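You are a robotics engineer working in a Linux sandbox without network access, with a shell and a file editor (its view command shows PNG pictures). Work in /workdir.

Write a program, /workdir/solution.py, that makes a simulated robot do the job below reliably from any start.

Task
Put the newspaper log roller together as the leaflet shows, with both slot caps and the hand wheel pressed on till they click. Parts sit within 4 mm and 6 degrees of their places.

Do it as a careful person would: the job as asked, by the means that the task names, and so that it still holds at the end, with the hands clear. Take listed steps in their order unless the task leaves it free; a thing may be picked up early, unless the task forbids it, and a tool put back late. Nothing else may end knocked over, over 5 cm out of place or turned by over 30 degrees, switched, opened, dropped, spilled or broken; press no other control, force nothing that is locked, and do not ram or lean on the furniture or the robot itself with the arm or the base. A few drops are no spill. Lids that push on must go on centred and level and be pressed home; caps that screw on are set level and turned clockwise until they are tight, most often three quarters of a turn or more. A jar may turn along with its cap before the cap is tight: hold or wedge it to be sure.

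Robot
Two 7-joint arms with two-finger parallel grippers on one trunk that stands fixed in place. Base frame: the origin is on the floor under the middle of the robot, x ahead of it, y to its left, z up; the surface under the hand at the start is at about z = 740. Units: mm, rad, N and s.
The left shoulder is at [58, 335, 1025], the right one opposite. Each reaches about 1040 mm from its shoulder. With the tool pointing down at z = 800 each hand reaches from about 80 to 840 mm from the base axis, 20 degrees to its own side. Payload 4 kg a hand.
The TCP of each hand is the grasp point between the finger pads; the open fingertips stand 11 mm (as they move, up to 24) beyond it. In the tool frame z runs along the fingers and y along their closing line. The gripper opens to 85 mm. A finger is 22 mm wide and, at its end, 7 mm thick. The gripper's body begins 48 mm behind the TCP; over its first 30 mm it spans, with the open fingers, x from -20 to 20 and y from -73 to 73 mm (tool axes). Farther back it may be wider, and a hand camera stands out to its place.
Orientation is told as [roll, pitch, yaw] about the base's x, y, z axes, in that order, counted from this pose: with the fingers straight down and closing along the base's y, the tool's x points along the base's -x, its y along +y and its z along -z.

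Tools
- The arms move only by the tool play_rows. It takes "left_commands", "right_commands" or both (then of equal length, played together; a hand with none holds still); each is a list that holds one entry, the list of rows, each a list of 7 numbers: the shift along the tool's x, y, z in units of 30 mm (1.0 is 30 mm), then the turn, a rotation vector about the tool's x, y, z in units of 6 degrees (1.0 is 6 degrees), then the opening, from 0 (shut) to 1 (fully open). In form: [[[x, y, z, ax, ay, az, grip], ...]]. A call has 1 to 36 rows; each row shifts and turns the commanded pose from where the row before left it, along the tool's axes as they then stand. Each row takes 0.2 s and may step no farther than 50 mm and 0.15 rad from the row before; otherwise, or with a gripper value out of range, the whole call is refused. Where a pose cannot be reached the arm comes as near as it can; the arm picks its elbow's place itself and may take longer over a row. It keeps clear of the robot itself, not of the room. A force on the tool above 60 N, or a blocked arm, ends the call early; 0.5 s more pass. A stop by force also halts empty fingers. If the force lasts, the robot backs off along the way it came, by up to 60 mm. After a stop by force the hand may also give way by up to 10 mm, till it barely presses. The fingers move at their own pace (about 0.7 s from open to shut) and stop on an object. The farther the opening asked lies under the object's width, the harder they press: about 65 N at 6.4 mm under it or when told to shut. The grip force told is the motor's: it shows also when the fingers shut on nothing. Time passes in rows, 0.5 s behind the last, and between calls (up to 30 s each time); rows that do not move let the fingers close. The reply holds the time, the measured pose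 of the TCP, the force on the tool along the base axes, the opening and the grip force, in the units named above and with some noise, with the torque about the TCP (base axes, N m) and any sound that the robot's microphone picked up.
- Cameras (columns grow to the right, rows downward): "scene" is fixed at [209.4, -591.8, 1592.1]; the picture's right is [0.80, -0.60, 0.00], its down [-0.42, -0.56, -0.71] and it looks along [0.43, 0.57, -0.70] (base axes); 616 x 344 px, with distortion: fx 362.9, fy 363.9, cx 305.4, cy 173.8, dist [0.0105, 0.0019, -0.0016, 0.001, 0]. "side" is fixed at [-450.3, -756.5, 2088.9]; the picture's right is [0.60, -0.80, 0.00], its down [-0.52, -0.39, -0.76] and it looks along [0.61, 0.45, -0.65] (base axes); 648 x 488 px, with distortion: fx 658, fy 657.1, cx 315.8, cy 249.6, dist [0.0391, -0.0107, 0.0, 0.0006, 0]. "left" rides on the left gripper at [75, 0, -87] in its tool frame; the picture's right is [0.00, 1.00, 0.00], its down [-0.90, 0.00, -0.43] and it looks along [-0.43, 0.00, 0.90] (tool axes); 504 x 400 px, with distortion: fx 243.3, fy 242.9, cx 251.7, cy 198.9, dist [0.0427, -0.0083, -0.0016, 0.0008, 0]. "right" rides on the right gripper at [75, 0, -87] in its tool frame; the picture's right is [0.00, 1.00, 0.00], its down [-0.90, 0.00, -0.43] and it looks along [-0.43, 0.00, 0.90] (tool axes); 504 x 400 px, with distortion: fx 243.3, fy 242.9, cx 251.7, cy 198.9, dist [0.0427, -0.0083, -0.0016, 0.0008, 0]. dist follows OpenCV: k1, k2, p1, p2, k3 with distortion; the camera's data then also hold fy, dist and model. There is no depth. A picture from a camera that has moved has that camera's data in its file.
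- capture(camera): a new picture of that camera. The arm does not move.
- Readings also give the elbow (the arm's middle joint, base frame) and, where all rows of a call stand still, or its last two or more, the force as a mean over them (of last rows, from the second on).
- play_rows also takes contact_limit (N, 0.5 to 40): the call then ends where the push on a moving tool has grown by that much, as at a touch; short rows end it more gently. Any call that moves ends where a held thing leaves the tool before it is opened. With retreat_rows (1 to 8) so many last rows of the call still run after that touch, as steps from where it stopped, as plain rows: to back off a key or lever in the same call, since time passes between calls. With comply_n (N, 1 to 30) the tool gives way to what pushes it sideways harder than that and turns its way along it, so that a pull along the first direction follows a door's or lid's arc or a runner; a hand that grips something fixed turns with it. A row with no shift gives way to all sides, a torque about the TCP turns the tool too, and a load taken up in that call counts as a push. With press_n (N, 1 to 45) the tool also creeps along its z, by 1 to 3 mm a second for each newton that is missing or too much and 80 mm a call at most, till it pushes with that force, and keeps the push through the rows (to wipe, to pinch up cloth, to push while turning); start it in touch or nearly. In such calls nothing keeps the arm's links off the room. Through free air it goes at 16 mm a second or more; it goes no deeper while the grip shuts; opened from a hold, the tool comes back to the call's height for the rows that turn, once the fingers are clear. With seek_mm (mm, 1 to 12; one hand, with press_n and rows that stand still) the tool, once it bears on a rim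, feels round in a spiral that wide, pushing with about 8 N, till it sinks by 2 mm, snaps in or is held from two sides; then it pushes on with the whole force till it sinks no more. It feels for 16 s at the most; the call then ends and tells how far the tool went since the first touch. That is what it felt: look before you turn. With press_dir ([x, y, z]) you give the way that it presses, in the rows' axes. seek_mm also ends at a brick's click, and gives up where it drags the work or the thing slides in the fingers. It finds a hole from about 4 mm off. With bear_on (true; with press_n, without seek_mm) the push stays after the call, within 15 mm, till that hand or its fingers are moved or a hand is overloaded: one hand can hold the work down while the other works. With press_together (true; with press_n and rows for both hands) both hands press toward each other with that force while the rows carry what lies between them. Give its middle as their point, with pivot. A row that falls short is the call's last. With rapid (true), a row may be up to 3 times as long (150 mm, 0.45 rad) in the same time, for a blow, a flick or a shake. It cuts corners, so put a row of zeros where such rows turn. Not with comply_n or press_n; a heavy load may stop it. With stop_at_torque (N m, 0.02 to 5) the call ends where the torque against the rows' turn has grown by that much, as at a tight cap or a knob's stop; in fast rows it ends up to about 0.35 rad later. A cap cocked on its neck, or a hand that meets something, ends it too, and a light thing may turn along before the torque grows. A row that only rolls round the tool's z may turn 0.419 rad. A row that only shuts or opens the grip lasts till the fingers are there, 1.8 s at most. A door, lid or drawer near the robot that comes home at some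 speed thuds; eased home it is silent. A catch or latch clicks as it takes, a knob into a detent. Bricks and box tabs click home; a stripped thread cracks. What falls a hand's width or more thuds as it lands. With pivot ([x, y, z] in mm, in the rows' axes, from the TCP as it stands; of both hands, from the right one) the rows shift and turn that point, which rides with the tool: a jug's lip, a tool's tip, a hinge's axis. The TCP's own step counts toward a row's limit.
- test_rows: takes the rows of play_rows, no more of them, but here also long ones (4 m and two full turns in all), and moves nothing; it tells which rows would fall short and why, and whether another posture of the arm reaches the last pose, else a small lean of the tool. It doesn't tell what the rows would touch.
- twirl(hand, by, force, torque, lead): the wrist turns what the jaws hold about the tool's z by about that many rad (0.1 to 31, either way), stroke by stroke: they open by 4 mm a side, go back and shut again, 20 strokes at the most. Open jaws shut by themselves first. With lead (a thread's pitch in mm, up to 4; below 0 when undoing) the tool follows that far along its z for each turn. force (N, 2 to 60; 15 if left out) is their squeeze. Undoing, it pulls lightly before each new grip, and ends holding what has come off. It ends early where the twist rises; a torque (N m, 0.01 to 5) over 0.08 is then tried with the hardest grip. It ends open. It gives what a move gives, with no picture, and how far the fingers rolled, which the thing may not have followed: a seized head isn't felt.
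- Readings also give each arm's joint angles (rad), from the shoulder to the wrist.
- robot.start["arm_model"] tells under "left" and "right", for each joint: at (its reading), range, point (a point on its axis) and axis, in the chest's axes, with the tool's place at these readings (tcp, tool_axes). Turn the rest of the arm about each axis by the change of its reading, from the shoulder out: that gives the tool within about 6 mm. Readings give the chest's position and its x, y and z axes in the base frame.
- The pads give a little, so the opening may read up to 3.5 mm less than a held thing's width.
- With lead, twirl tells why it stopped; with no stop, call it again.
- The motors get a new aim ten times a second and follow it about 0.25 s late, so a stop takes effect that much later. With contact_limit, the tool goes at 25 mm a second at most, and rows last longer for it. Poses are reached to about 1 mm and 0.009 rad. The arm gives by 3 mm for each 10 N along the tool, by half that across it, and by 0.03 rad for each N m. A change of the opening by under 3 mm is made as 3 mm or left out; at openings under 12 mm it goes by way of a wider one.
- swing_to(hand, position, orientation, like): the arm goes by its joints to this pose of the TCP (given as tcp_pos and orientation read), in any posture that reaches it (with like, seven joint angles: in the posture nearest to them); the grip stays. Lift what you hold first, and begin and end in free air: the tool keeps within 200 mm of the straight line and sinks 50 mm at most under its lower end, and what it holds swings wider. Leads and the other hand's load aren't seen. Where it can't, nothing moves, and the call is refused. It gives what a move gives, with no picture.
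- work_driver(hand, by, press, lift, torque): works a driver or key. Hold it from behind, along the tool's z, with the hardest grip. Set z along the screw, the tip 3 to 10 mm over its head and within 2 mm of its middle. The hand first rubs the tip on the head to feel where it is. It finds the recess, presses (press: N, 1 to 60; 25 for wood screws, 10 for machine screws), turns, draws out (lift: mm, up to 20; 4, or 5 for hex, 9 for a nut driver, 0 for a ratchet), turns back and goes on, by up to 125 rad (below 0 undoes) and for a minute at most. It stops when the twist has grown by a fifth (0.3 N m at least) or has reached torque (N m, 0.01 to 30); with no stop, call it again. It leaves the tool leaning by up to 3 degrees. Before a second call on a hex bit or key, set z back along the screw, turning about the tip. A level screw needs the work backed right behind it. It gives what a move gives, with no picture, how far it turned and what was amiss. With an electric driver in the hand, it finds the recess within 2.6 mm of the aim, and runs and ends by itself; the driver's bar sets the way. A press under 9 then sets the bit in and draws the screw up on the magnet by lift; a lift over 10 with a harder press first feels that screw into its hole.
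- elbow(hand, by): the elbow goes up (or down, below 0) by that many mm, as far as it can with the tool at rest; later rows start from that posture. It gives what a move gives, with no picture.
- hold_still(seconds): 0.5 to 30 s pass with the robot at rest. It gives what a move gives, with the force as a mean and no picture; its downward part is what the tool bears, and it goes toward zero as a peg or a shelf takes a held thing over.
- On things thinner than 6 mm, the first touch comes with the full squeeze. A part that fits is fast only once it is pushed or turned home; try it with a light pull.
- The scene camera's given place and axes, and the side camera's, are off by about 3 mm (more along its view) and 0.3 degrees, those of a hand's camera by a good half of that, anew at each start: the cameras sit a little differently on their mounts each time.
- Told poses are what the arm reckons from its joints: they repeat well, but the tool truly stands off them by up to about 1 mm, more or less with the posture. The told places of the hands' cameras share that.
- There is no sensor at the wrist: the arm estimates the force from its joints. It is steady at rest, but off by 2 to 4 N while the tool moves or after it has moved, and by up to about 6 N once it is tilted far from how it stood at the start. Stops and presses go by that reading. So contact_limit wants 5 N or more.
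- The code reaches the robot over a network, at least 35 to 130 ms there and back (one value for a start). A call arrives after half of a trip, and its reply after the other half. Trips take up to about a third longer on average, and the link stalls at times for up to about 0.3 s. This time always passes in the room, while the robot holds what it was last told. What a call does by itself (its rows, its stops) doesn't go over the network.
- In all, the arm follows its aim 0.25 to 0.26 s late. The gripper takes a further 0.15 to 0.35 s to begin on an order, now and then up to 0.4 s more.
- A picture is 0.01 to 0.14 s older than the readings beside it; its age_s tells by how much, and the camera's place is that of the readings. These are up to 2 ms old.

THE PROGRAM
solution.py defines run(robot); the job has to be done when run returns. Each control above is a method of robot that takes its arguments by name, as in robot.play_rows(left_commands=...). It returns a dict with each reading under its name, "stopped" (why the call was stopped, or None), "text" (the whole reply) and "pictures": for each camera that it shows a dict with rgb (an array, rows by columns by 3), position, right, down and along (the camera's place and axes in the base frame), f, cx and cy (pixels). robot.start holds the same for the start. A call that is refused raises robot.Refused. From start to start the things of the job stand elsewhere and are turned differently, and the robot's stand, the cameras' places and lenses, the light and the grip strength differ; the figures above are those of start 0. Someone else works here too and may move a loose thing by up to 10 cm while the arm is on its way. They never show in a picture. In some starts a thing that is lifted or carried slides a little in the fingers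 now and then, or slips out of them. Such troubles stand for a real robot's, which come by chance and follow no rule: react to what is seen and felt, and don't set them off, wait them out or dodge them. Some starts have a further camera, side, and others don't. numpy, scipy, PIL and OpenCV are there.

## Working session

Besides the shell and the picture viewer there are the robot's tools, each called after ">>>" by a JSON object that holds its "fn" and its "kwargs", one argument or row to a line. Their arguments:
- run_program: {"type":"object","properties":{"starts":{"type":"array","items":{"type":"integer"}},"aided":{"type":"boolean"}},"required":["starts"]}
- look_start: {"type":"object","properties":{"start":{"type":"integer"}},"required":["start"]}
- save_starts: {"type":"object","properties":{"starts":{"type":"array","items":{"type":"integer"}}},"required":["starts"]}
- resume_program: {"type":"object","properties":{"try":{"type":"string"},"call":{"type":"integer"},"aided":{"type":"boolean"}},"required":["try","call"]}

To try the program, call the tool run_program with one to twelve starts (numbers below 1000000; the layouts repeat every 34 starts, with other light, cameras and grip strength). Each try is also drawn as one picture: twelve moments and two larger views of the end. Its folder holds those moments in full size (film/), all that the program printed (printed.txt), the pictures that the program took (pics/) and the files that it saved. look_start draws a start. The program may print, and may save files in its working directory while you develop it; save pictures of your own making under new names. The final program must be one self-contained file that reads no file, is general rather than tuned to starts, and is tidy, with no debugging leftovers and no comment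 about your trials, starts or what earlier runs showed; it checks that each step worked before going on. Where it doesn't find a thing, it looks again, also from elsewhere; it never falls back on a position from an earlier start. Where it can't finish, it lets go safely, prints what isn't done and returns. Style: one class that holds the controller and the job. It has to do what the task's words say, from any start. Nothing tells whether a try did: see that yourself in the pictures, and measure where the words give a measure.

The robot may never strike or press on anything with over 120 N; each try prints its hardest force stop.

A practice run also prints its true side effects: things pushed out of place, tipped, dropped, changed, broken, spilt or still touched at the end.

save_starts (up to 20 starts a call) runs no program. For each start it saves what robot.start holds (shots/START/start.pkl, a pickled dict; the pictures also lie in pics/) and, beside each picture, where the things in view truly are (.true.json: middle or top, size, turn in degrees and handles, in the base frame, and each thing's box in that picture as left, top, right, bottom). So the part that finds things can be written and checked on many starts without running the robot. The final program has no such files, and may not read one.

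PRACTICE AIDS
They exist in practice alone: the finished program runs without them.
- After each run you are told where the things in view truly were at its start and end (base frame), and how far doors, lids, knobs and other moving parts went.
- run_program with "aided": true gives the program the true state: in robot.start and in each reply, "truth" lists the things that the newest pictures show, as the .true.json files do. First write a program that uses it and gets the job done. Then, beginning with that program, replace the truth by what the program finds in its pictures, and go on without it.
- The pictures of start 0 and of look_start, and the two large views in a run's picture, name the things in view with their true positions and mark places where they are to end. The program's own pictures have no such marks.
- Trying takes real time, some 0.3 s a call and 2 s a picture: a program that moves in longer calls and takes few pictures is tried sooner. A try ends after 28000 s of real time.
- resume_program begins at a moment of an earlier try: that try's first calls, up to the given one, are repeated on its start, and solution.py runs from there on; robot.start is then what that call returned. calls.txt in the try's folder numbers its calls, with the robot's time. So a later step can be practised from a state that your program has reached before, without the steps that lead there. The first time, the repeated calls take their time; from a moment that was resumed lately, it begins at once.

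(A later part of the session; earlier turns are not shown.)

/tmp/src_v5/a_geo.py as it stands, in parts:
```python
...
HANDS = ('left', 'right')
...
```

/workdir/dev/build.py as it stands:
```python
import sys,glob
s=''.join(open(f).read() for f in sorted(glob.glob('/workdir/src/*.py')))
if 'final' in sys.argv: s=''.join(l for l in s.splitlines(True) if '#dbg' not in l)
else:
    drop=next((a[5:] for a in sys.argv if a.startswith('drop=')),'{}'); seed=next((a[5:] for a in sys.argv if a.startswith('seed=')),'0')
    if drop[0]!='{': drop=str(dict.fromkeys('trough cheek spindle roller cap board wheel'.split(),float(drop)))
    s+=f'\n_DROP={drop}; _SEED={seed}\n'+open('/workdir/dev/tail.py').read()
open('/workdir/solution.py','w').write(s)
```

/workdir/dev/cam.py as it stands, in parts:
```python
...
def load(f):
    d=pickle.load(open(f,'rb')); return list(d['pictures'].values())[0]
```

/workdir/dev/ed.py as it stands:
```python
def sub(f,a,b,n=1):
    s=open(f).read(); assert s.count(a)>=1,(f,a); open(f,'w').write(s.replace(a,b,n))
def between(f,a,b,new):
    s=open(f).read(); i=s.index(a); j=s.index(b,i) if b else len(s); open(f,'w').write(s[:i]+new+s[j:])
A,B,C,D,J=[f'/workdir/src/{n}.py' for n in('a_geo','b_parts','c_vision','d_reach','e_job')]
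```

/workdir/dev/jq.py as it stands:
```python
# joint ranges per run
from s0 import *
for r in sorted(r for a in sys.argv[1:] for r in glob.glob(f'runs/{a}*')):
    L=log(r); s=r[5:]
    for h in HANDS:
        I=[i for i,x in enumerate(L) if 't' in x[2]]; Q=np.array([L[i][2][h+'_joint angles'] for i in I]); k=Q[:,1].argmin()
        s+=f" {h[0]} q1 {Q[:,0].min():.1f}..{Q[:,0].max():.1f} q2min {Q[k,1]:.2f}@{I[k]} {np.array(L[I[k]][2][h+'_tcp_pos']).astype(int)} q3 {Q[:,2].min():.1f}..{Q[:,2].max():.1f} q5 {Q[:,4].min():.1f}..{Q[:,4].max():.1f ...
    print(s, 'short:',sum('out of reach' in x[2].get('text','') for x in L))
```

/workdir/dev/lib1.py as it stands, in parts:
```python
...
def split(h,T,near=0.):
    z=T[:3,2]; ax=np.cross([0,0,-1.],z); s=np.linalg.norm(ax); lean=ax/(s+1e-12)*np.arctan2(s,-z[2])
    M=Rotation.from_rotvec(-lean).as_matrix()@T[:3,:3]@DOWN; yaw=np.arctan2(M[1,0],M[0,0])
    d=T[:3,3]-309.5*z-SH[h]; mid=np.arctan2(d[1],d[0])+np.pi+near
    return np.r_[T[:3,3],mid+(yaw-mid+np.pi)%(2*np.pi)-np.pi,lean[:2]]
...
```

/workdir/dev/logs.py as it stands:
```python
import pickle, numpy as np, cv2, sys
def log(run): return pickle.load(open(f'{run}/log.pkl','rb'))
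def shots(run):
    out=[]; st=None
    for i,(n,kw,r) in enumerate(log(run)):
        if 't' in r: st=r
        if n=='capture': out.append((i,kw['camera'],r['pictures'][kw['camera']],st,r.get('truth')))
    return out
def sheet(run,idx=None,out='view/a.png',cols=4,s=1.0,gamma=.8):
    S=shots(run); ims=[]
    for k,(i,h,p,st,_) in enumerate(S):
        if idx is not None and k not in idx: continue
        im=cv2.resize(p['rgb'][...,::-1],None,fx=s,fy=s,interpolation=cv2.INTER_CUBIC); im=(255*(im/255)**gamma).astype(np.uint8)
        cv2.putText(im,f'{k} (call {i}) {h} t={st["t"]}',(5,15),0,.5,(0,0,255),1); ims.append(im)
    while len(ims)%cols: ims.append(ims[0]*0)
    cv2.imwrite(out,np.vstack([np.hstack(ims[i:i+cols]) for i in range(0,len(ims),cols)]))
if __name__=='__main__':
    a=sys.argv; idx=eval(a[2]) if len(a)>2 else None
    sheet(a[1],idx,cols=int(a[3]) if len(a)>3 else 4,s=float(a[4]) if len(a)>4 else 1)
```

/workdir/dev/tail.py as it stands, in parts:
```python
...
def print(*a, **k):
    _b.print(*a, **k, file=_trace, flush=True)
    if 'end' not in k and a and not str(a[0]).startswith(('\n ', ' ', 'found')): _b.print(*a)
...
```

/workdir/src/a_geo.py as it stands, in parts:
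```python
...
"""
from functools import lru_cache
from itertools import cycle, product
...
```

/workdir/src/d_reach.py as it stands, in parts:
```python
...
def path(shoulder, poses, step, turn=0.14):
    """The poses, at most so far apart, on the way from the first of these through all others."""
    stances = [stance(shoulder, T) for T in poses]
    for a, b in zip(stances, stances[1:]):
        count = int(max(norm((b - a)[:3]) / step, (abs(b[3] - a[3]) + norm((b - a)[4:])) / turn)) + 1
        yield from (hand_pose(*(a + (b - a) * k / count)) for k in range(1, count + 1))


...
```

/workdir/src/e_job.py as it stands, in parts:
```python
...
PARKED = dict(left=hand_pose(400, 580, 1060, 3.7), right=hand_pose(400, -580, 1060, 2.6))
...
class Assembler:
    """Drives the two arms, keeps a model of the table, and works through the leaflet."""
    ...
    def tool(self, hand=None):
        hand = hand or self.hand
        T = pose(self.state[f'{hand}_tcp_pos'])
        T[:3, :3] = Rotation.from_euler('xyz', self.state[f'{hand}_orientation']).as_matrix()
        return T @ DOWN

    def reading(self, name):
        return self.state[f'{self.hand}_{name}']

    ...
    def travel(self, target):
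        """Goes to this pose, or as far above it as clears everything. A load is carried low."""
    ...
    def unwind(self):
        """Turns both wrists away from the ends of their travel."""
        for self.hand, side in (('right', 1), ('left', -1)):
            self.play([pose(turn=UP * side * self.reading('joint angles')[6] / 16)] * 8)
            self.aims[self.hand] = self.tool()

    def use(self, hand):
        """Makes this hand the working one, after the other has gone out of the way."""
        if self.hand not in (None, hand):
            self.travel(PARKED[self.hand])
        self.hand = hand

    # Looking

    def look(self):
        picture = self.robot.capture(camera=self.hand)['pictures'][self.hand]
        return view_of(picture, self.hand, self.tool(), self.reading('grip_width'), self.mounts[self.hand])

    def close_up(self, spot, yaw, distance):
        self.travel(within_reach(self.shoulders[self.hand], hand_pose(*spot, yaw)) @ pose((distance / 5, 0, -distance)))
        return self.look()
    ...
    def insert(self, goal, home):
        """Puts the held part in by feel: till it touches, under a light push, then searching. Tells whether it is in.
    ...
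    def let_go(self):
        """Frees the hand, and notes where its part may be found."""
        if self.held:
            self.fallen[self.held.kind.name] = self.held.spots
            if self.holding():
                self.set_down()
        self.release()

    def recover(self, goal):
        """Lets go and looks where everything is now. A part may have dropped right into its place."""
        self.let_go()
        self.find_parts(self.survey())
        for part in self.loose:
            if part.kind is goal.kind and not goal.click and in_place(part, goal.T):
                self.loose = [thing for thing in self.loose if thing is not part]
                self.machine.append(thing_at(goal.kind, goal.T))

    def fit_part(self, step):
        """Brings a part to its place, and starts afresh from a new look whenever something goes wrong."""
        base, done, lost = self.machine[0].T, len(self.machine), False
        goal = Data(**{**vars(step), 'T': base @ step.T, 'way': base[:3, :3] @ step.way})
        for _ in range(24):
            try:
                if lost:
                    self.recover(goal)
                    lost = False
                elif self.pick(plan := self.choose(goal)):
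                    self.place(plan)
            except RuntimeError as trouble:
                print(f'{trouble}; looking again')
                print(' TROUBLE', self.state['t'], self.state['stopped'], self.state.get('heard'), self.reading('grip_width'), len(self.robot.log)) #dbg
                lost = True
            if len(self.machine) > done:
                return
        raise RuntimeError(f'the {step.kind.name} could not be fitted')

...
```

```bash
cd /workdir; python3 dev/ev.py 021; head -c 2500 runs/021_start24/trace.txt; python3 - <<'E'
import sys; sys.path.insert(0,'dev')
from s0 import *
L=log('runs/021_start24')
print()
for i in range(22,60):
    n,kw,x=L[i]
    if 't' in x:
        h='left'
        print(i,n,list(kw)[0],np.array(x['left_tcp_pos']),np.round(x['left_orientation'],2).tolist(),np.round(x['left_joint angles'],2).tolist(),x['stopped'], [l for l in x['text'].split('\n') if 'reach' in l or 'short' in l])
E
```

```text
021_start14 t=438 worst=1.4 trough [1, -1, 0] spindle [-1, 1, 0] t90 roller [0, 1, -1] t90 wheel [-1, 1, 0] t90 | seeks 0 pushes 0 troubles 0 
021_start23 t=471 worst=1.4 roller [0, -1, -1] t90 wheel [1, -1, 0] t90 | seeks 2 pushes 3 troubles 0 
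021_start24 t=1309 worst=544.1 trough [-154, 246, -18] cheek [-1, 464, -10] cheek [-1, 240, -10] spindle [-24, -212, -61] t90 roller [-28, -284, -83] t90 cap [100, 388, -128] cap [100, 164, -128] board [39, 539, -63] wheel [-70, -227, -48] t90 | seeks 0 pushes 0 troubles 15 STOPPED
021_start25 t=441 worst=2.0 spindle [1, 1, 0] t90 roller [1, 0, -1] t90 cap [0, 2, 0] wheel [1, 1, 0] t90 | seeks 0 pushes 1 troubles 0 
found [('rough', [487.0, 250.0, 754.0], 0, 0.77), ('cheek', [664.0, 398.0, 808.0], 0, 0.83), ('cheek', [639.0, 352.0, 808.0], 0, 0.84), ('wheel', [569.0, -377.0, 772.0], 0, 0.82), ('oller', [612.0, -283.0, 764.0], 0, 0.69), ('indle', [603.0, -228.0, 759.0], 0, 0.6), ('board', [620.0, 541.0, 746.0], 0, 0.89), ('t cap', [741.0, 277.0, 748.0], 0, 0.9), ('t cap', [855.0, 366.0, 748.0], 0, 0.7)]

  44 water trough left 3.4 55 81 [  0. -12.  15.] [ 0.  0. -1.] 1 
   seen 0.96 0.96 [1.8 0.7]   seen 0.95 0.94 [0.3 0.1]the left hand did not arrive (None); looking again
 TROUBLE 91.6 None None 54.8 36
found [('cheek', [664.0, 398.0, 808.0], 0, 0.9), ('cheek', [639.0, 352.0, 808.0], 0, 0.86), ('wheel', [569.0, -378.0, 772.0], 0, 0.91), ('oller', [612.0, -283.0, 764.0], 0, 0.79), ('indle', [603.0, -228.0, 759.0], 0, 0.56), ('board', [620.0, 540.0, 746.0], 0, 0.98), ('t cap', [742.0, 276.0, 748.0], 0, 0.87), ('t cap', [855.0, 366.0, 748.0], 0, 0.9), ('rough', [486.0, 248.0, 754.0], 0, 0.67)]

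  180 water trough left 3.4 55 81 [  0. -12.  15.] [ 0.  0. -1.] 1 
   seen 0.97 0.97 [0.8 0.1]   seen 0.96 0.94 [0.2 0. ]the left hand did not arrive (None); looking again
 TROUBLE 200.7 None None 55.2 92
the left hand did not arrive (None); looking again
 TROUBLE 261.5 None None 85.1 124
found [('cheek', [664.0, 398.0, 808.0], 0, 0.89), ('cheek', [639.0, 352.0, 808.0], 0, 0.9), ('wheel', [569.0, -377.0, 772.0], 0, 0.92), ('oller', [612.0, -283.0, 764.0], 0, 0.79), ('indle', [603.0, -227.0, 759.0], 0, 0.64), ('board', [620.0, 540.0, 746.0], 0, 0.95), ('t cap', [742.0, 277.0, 748.0], 0, 0.94), ('t cap', [854.0, 366.0, 748.0], 0, 0.77), ('rough', [487.0, 249.0, 754.0], 0, 0.68)]

  339 water trough left 3.4 55 81 [  0. -12.  15.] [ 0.  0. -1.] 1 
   seen 0.94 0.94 [0.7 0. ]   seen 0.94 0.95 [0.3 0.1]the left hand did not arrive (None); looking again
 TROUBLE 358.5 None None 55.2 176
found [('cheek', [664.0, 398.0, 808.0], 0, 0.85), ('cheek', [639.0, 352.0, 808.0], 0, 0.86), ('wheel', [569.0, -377.0, 772.0], 0, 0.91), ('oller', [612.0, -283.0, 764.0], 0, 0.79), ('indle', [603.0, -228.0, 759.0], 0, 0.62), ('board', [620.0, 540.0, 746.0], 0, 0.98), ('t cap', [742.0, 277.0, 748.0], 0, 0.85), ('t cap', [855.0, 366.0, 748.0], 0, 0.94), ('rough', [487.0, 248.0, 754.0], 0, 0.68)]

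  444 water trough left 3.4 55 81 [  0. -12.  15.] [ 0.  0. -1.] 1 
   seen 0.96 0.96 [0.6 0. ]   seen 0.95 0.94 [0.1 0. ]the left hand did not arrive (None); looking again
 TROUBLE 463.3 None None 55.2 232
the l
22 play_rows left_commands [ 513.6  111.  1050.6] [0.01, 0.21, -3.14] [2.96, -0.48, 2.13, 1.48, 0.56, 1.26, -0.88] None []
24 play_rows left_commands [632.4 152.4 938.3] [0.0, 0.2, 1.92] [2.79, -0.99, 1.89, 1.25, 0.83, 1.31, 0.45] None []
26 play_rows left_commands [498.1 248.2 838.1] [0.0, -0.0, 3.12] [2.72, -0.74, 2.28, 1.83, 0.71, 0.91, -0.75] None []
27 elbow hand [498.2 248.3 839.1] [0.0, 0.0, 3.12] [3.04, -0.6, 2.81, 1.82, 0.26, 0.76, -0.34] None ['left hand out of reach, approached as far as the arm can: row 1']
28 play_rows left_commands [498.2 248.3 839.1] [0.0, 0.0, 3.12] [3.04, -0.6, 2.81, 1.82, 0.26, 0.76, -0.34] None []
30 play_rows left_commands [498.2 248.3 768.4] [-0.0, -0.0, 3.11] [2.97, -0.77, 2.68, 1.86, 0.55, 0.64, -0.59] None []
32 play_rows left_commands [497.7 247.4 770. ] [0.0, 0.0, 3.11] [2.94, -0.77, 2.65, 1.87, 0.58, 0.64, -0.62] None []
33 play_rows left_commands [498.4 247.  769.9] [0.0, 0.0, 3.11] [2.94, -0.77, 2.65, 1.87, 0.58, 0.64, -0.62] None []
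34 play_rows left_commands [498.1 246.6 794.7] [0.0, 0.0, 3.11] [2.87, -0.75, 2.52, 1.86, 0.62, 0.73, -0.66] None []
35 play_rows left_commands [597.7  68.5 874.8] [0.0, 0.0, 2.04] [3.06, -1.25, 1.66, 1.18, 1.24, 1.61, 0.01] None ['left hand out of reach, approached as far as the arm can: row 10 (row 10: joint 1 at its end (1 is at the shoulder); short by 16.0 mm and 0.087 rad)']
36 play_rows left_commands [498.5 247.5 803.9] [0.0, -0.0, 3.11] [2.56, -1.16, 1.77, 1.86, 1.22, 1.28, -1.15] None []
37 play_rows left_commands [499.  247.2 773.3] [-0.0, 0.0, 3.1] [2.58, -1.21, 1.82, 1.88, 1.29, 1.23, -1.18] stopped in row 12 (left hand): the force on the tool changed by as much as was asked; the commanded pose now lies on the row's line, as far along as the tool got []
38 play_rows left_commands [499.  247.3 773.3] [-0.0, 0.0, 3.1] [2.58, -1.21, 1.82, 1.88, 1.28, 1.23, -1.18] None []
39 play_rows left_commands [498.8 247.3 798.7] [-0.0, 0.0, 3.1] [2.57, -1.16, 1.78, 1.87, 1.23, 1.26, -1.16] None []
40 play_rows left_commands [498.6 247.3 843.4] [-0.0, 0.0, 3.1] [2.55, -1.09, 1.72, 1.83, 1.14, 1.32, -1.11] None []
41 play_rows left_commands [498.7 247.  843.1] [-0.0, 0.0, 3.1] [2.55, -1.09, 1.72, 1.83, 1.14, 1.32, -1.11] None []
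42 play_rows left_commands [ 401.3  580.8 1060. ] [-0.0, -0.0, -2.59] [1.68, -0.88, 1.34, 1.51, 0.87, 1.79, -0.76] None []
43 elbow hand [ 401.5  580.4 1060.1] [-0.0, -0.0, -2.59] [1.67, -0.52, 1.85, 1.51, 0.5, 1.49, -0.38] None []
44 play_rows right_commands [ 401.5  580.6 1059.9] [-0.0, -0.0, -2.59] [1.67, -0.52, 1.85, 1.51, 0.5, 1.49, -0.38] None []
46 play_rows right_commands [ 401.5  580.6 1059.9] [-0.0, -0.0, -2.59] [1.67, -0.52, 1.85, 1.51, 0.5, 1.49, -0.38] None []
48 play_rows right_commands [ 401.5  580.6 1059.9] [-0.0, -0.0, -2.59] [1.67, -0.52, 1.85, 1.51, 0.5, 1.49, -0.38] None []
50 play_rows right_commands [ 401.4  580.8 1059.9] [-0.0, -0.0, -2.59] [1.66, -0.52, 1.85, 1.51, 0.5, 1.49, -0.38] None []
52 play_rows right_commands [ 401.5  580.6 1059.9] [-0.0, -0.0, -2.59] [1.66, -0.52, 1.85, 1.51, 0.5, 1.49, -0.38] None []
54 play_rows right_commands [ 401.6  580.6 1059.9] [-0.0, -0.0, -2.59] [1.66, -0.52, 1.85, 1.51, 0.5, 1.49, -0.38] None []
55 play_rows left_commands [ 465.4  469.5 1009.3] [0.0, 0.21, -3.14] [1.72, -0.53, 1.67, 1.82, 0.59, 1.1, -0.21] None []
56 elbow hand [ 465.3  469.8 1009.6] [0.0, 0.21, -3.14] [2.22, -0.21, 2.58, 1.81, 0.04, 0.96, 0.36] None ['left hand out of reach, approached as far as the arm can: row 1']
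58 play_rows left_commands [ 685.9  469.8 1004.4] [0.0, 0.31, 3.14] [2.53, -0.67, 2.54, 1.19, 0.35, 1.07, 0.05] None []
59 elbow hand [ 685.6  469.9 1004.5] [0.0, 0.31, 3.14] [2.59, -0.65, 2.65, 1.19, 0.26, 1.06, 0.11] None ['left hand out of reach, approached as far as the arm can: row 1']
```

```bash
cd /workdir; python3 - <<'E'
import sys; sys.path.insert(0,'dev')
from s0 import *
L=log('runs/021_start24')
for i in range(0,23):
    n,kw,x=L[i]
    if 't' in x and (i==0 or 'left' in str(list(kw)[0]) or kw.get('hand')=='left'):
        print(i,n,np.array(x['left_tcp_pos']),np.round(x['left_orientation'],2).tolist(),np.round(x['left_joint angles'],2).tolist(),x['left_elbow'])
import os
print('starts')
for s in range(34):
    f=f'shots/{s}/start.pkl'
    if os.path.exists(f):
        x=pickle.load(open(f,'rb'))
        print(s,*[f"{np.array(x[h+'_tcp_pos']).astype(int)} {np.round(x[h+'_joint angles'],1).tolist()}" for h in HANDS])
E
```

```text
0 start [ 459.5  288.7 1101.4] [0.0, 0.0, -0.0] [2.34, -0.74, 1.37, 1.47, 0.74, 1.78, 2.29] [261.0, 522.1, 1340.9]
2 play_rows [ 459.3  288.9 1101.1] [-0.0, -0.0, 1.15] [2.3, -0.51, 1.67, 1.47, 0.51, 1.61, 1.4] [202.1, 470.1, 1394.8]
3 play_rows [ 400.9  579.8 1060. ] [0.0, -0.0, -2.58] [1.88, -0.35, 2.32, 1.5, 0.26, 1.4, -0.13] [118.0, 458.1, 1422.0]
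4 elbow [ 401.1  579.8 1060.4] [0.0, -0.0, -2.59] [2.04, -0.3, 2.57, 1.5, 0.17, 1.39, -0.04] [131.1, 432.1, 1427.0]
16 play_rows [ 505.2  430.1 1048.9] [0.0, 0.21, -3.14] [2.24, -0.26, 2.39, 1.64, 0.16, 1.1, 0.12] [139.1, 402.0, 1431.8]
18 play_rows [ 725.8  430.3 1043.8] [-0.0, 0.31, -3.14] [2.66, -0.74, 2.5, 0.95, 0.43, 1.25, -0.03] [317.1, 444.1, 1338.0]
20 play_rows [ 713.7  169.4 1038.4] [-0.0, 0.49, -3.14] [3.0, -0.67, 2.34, 1.25, 0.8, 1.03, -0.73] [316.0, 351.9, 1357.9]
22 play_rows [ 513.6  111.  1050.6] [0.01, 0.21, -3.14] [2.96, -0.48, 2.13, 1.48, 0.56, 1.26, -0.88] [247.1, 349.1, 1402.0]
starts
0 [ 471  272 1026] [-0.4, 0.4, -0.7, 1.6, 0.2, 1.3, 2.8] [ 444 -117 1068] [0.2, 0.3, -0.5, 1.4, 0.2, 1.4, 2.5]
1 [ 310  571 1072] [-0.7, 0.1, 0.0, 1.7, -0.0, 1.4, -2.4] [ 428 -165 1090] [-0.2, 0.3, -0.8, 1.4, 0.2, 1.5, 2.5]
2 [ 430  160 1103] [-0.1, 0.3, -0.7, 1.4, 0.2, 1.5, 2.6] [ 407 -213 1116] [-0.6, 0.3, -1.3, 1.5, 0.3, 1.6, 2.5]
3 [ 469  273 1011] [-0.4, 0.4, -0.7, 1.6, 0.3, 1.3, 2.7] [ 434 -150 1058] [-0.1, 0.3, -0.7, 1.5, 0.2, 1.4, 2.5]
4 [ 458  292 1058] [-0.7, 0.5, -1.2, 1.5, 0.4, 1.4, 2.6] [ 426 -171 1110] [-0.2, 0.3, -0.8, 1.4, 0.2, 1.5, 2.5]
5 [ 416  195 1095] [-0.2, 0.2, -0.7, 1.5, 0.1, 1.5, 2.6] [ 517 -165 1020] [-0.1, 0.5, -0.7, 1.3, 0.4, 1.4, 2.5]
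6 [ 414  197 1092] [0.0, 0.2, -0.4, 1.5, 0.1, 1.5, 2.7] [ 448 -102 1083] [0.2, 0.4, -0.4, 1.3, 0.2, 1.5, 2.5]
7 [ 478  368 1043] [0.7, 0.4, 1.1, 1.6, -0.4, 1.4, -2.7] [ 452  -81 1089] [0.3, 0.4, -0.4, 1.3, 0.2, 1.5, 2.4]
8 [ 529  330 1014] [0.6, 0.6, 1.1, 1.5, -0.5, 1.4, -2.7] [ 455  -65 1069] [0.4, 0.4, -0.4, 1.3, 0.1, 1.5, 2.4]
9 [ 493  226 1057] [-0.1, 0.4, -0.6, 1.4, 0.2, 1.4, 2.7] [ 485 -243 1045] [-0.5, 0.5, -1.1, 1.5, 0.5, 1.4, 2.5]
10 [ 433  151 1066] [-0.1, 0.3, -0.7, 1.5, 0.2, 1.4, 2.5] [ 479 -255 1081] [-0.5, 0.5, -1.2, 1.4, 0.5, 1.5, 2.5]
11 [ 475  264 1072] [-0.5, 0.4, -1.0, 1.4, 0.4, 1.5, 2.6] [ 514 -176 1035] [-0.2, 0.5, -0.8, 1.3, 0.4, 1.4, 2.5]
12 [ 420  186 1070] [-0.0, 0.2, -0.5, 1.6, 0.1, 1.4, 2.6] [ 414 -198 1119] [-0.5, 0.3, -1.1, 1.4, 0.3, 1.6, 2.5]
13 [ 517  165 1028] [-0.1, 0.5, -0.7, 1.3, 0.3, 1.4, 2.5] [ 484 -246 1044] [-0.5, 0.6, -1.3, 1.5, 0.6, 1.5, 2.4]
14 [ 497  219 1015] [-0.5, 0.7, -1.3, 1.5, 0.7, 1.5, 2.3] [ 519 -161 1020] [-0.0, 0.5, -0.7, 1.3, 0.3, 1.4, 2.5]
15 [ 330  719 1010] [-1.1, 0.4, -0.2, 1.4, 0.1, 1.3, -2.2] [ 454  -67 1035] [0.5, 0.4, -0.2, 1.4, 0.1, 1.4, 2.5]
16 [ 479  255 1066] [-0.4, 0.4, -0.9, 1.4, 0.3, 1.4, 2.7] [ 448 -102 1085] [0.2, 0.4, -0.4, 1.3, 0.2, 1.5, 2.5]
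17 [ 498  218 1021] [-0.1, 0.4, -0.6, 1.5, 0.2, 1.3, 2.7] [ 479 -255 1019] [-0.6, 0.6, -1.2, 1.6, 0.6, 1.4, 2.4]
18 [ 431  159 1080] [-0.1, 0.3, -0.7, 1.5, 0.2, 1.4, 2.5] [ 454 -299 1028] [-0.8, 0.6, -1.4, 1.6, 0.6, 1.4, 2.5]
19 [ 288  593 1110] [-0.9, 0.1, -0.1, 1.6, 0.0, 1.5, -2.3] [ 517 -164 1042] [-0.1, 0.5, -0.7, 1.3, 0.3, 1.4, 2.5]
20 [ 471  269 1063] [-0.5, 0.4, -1.0, 1.5, 0.3, 1.4, 2.7] [ 516 -167 1028] [-0.1, 0.5, -0.7, 1.3, 0.3, 1.4, 2.5]
21 [ 474  265 1069] [-0.5, 0.4, -1.0, 1.4, 0.4, 1.5, 2.6] [ 441 -129 1096] [0.1, 0.3, -0.6, 1.3, 0.2, 1.5, 2.5]
22 [ 425  173 1086] [-0.2, 0.3, -0.8, 1.5, 0.2, 1.5, 2.5] [ 420 -187 1099] [-0.4, 0.3, -1.0, 1.5, 0.3, 1.5, 2.5]
23 [ 472  268 1078] [-0.1, 0.3, -0.4, 1.4, 0.1, 1.4, 2.9] [ 437 -141 1071] [-0.1, 0.4, -0.7, 1.4, 0.2, 1.4, 2.5]
24 [ 459  288 1101] [2.3, -0.7, 1.4, 1.5, 0.7, 1.8, 2.3] [ 445 -117 1105] [0.1, 0.4, -0.5, 1.3, 0.2, 1.5, 2.5]
25 [ 526  133 1033] [0.0, 0.6, -0.7, 1.2, 0.4, 1.4, 2.5] [ 414 -199 1081] [-0.5, 0.4, -1.3, 1.5, 0.4, 1.5, 2.4]
26 [ 505  201 1032] [-0.1, 0.5, -0.7, 1.4, 0.3, 1.4, 2.6] [ 510 -187 1020] [-0.2, 0.5, -0.8, 1.4, 0.4, 1.4, 2.5]
27 [ 444  313 1061] [2.2, -0.8, 1.3, 1.6, 0.8, 1.7, 2.3] [ 375  -24 1010] [0.7, 0.3, -0.1, 1.6, 0.0, 1.2, 2.3]
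28 [ 526  135 1015] [0.0, 0.6, -0.7, 1.3, 0.4, 1.4, 2.5] [ 457 -293 1049] [-0.8, 0.6, -1.5, 1.6, 0.6, 1.5, 2.4]
29 [ 497  219 1031] [-0.2, 0.4, -0.7, 1.4, 0.3, 1.4, 2.7] [ 432 -156 1095] [-0.1, 0.3, -0.8, 1.4, 0.2, 1.5, 2.5]
30 [ 517  353 1033] [0.7, 0.6, 1.2, 1.5, -0.5, 1.5, -2.6] [ 525 -136 1015] [0.0, 0.6, -0.7, 1.3, 0.4, 1.4, 2.5]
31 [ 321  556 1114] [-0.6, 0.1, 0.1, 1.6, -0.0, 1.5, -2.4] [ 416 -194 1093] [-0.5, 0.4, -1.2, 1.5, 0.4, 1.5, 2.4]
32 [ 428  167 1064] [-0.3, 0.4, -1.1, 1.5, 0.4, 1.4, 2.4] [ 491 -232 1022] [-0.4, 0.6, -1.1, 1.5, 0.5, 1.4, 2.5]
33 [ 510  184 1034] [-0.1, 0.5, -0.7, 1.4, 0.3, 1.4, 2.6] [ 421 -182 1102] [-0.3, 0.3, -0.9, 1.4, 0.2, 1.5, 2.5]
```

```bash
cd /workdir; cat dev/exp.py; python3 dev/jq.py 021 | cut -c1-250; python3 - <<'E'
import sys; sys.path.insert(0,'dev')
from s0 import *
L=log('runs/021_start25')
for i,(n,kw,x) in enumerate(L):
    if n=='elbow':
        h=kw['hand']; p=L[i-1][2]
        print(i,h,np.array(x[h+'_tcp_pos']),np.round(p[h+'_joint angles'],2).tolist(),np.round(x[h+'_joint angles'],2).tolist(),round(x['t']-p['t'],1))
E
sed -n 1,8p runs/021_start24/calls.txt
```

```text
import sys,glob
s=''.join(open(f).read() for f in sorted(glob.glob('/workdir/src/*.py')))
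open('/workdir/solution.py','w').write(s+'\n'+open(sys.argv[1]).read()+open('/workdir/dev/tail.py').read())
021_start14 l q1 -0.9..0.8 q2min 0.26@204 [ 396  579 1060] q3 -1.3..0.3 q5 -0.1..0.7| r q1 -0.5..0.8 q2min 0.27@14 [ 397 -579 1060] q3 -0.7..0.3 q5 -0.3..0.3| short: 1
021_start23 l q1 -0.4..1.0 q2min 0.22@15 [ 505  430 1048] q3 -0.4..0.9 q5 -0.5..0.1| r q1 -0.6..0.8 q2min 0.26@46 [ 396 -577 1061] q3 -0.7..0.3 q5 -0.3..0.5| short: 1
021_start24 l q1 1.6..3.1 q2min -1.28@91 [596  69 872] q3 1.3..2.9 q5 0.0..1.3| r q1 -0.7..0.8 q2min 0.24@44 [ 504 -240 1009] q3 -0.6..0.4 q5 -0.1..0.7| short: 130
021_start25 l q1 -0.4..1.0 q2min 0.22@15 [ 505  429 1049] q3 -0.7..0.5 q5 -0.4..0.4| r q1 -0.8..0.8 q2min 0.27@1 [ 414 -199 1081] q3 -1.3..0.5 q5 -0.4..0.7| short: 1
129 right [641.3 -81.4 937.1] [0.16, 0.96, -0.74, 0.84, 0.59, 1.49, 0.89] [0.32, 0.88, -0.23, 0.85, 0.18, 1.42, 1.08] 1.9
1 4.7 s play_rows
2 7.0 s play_rows
3 11.9 s play_rows
4 13.3 s elbow
5 17.0 s play_rows
6 17.1 s capture
7 18.7 s play_rows
8 18.8 s capture
```

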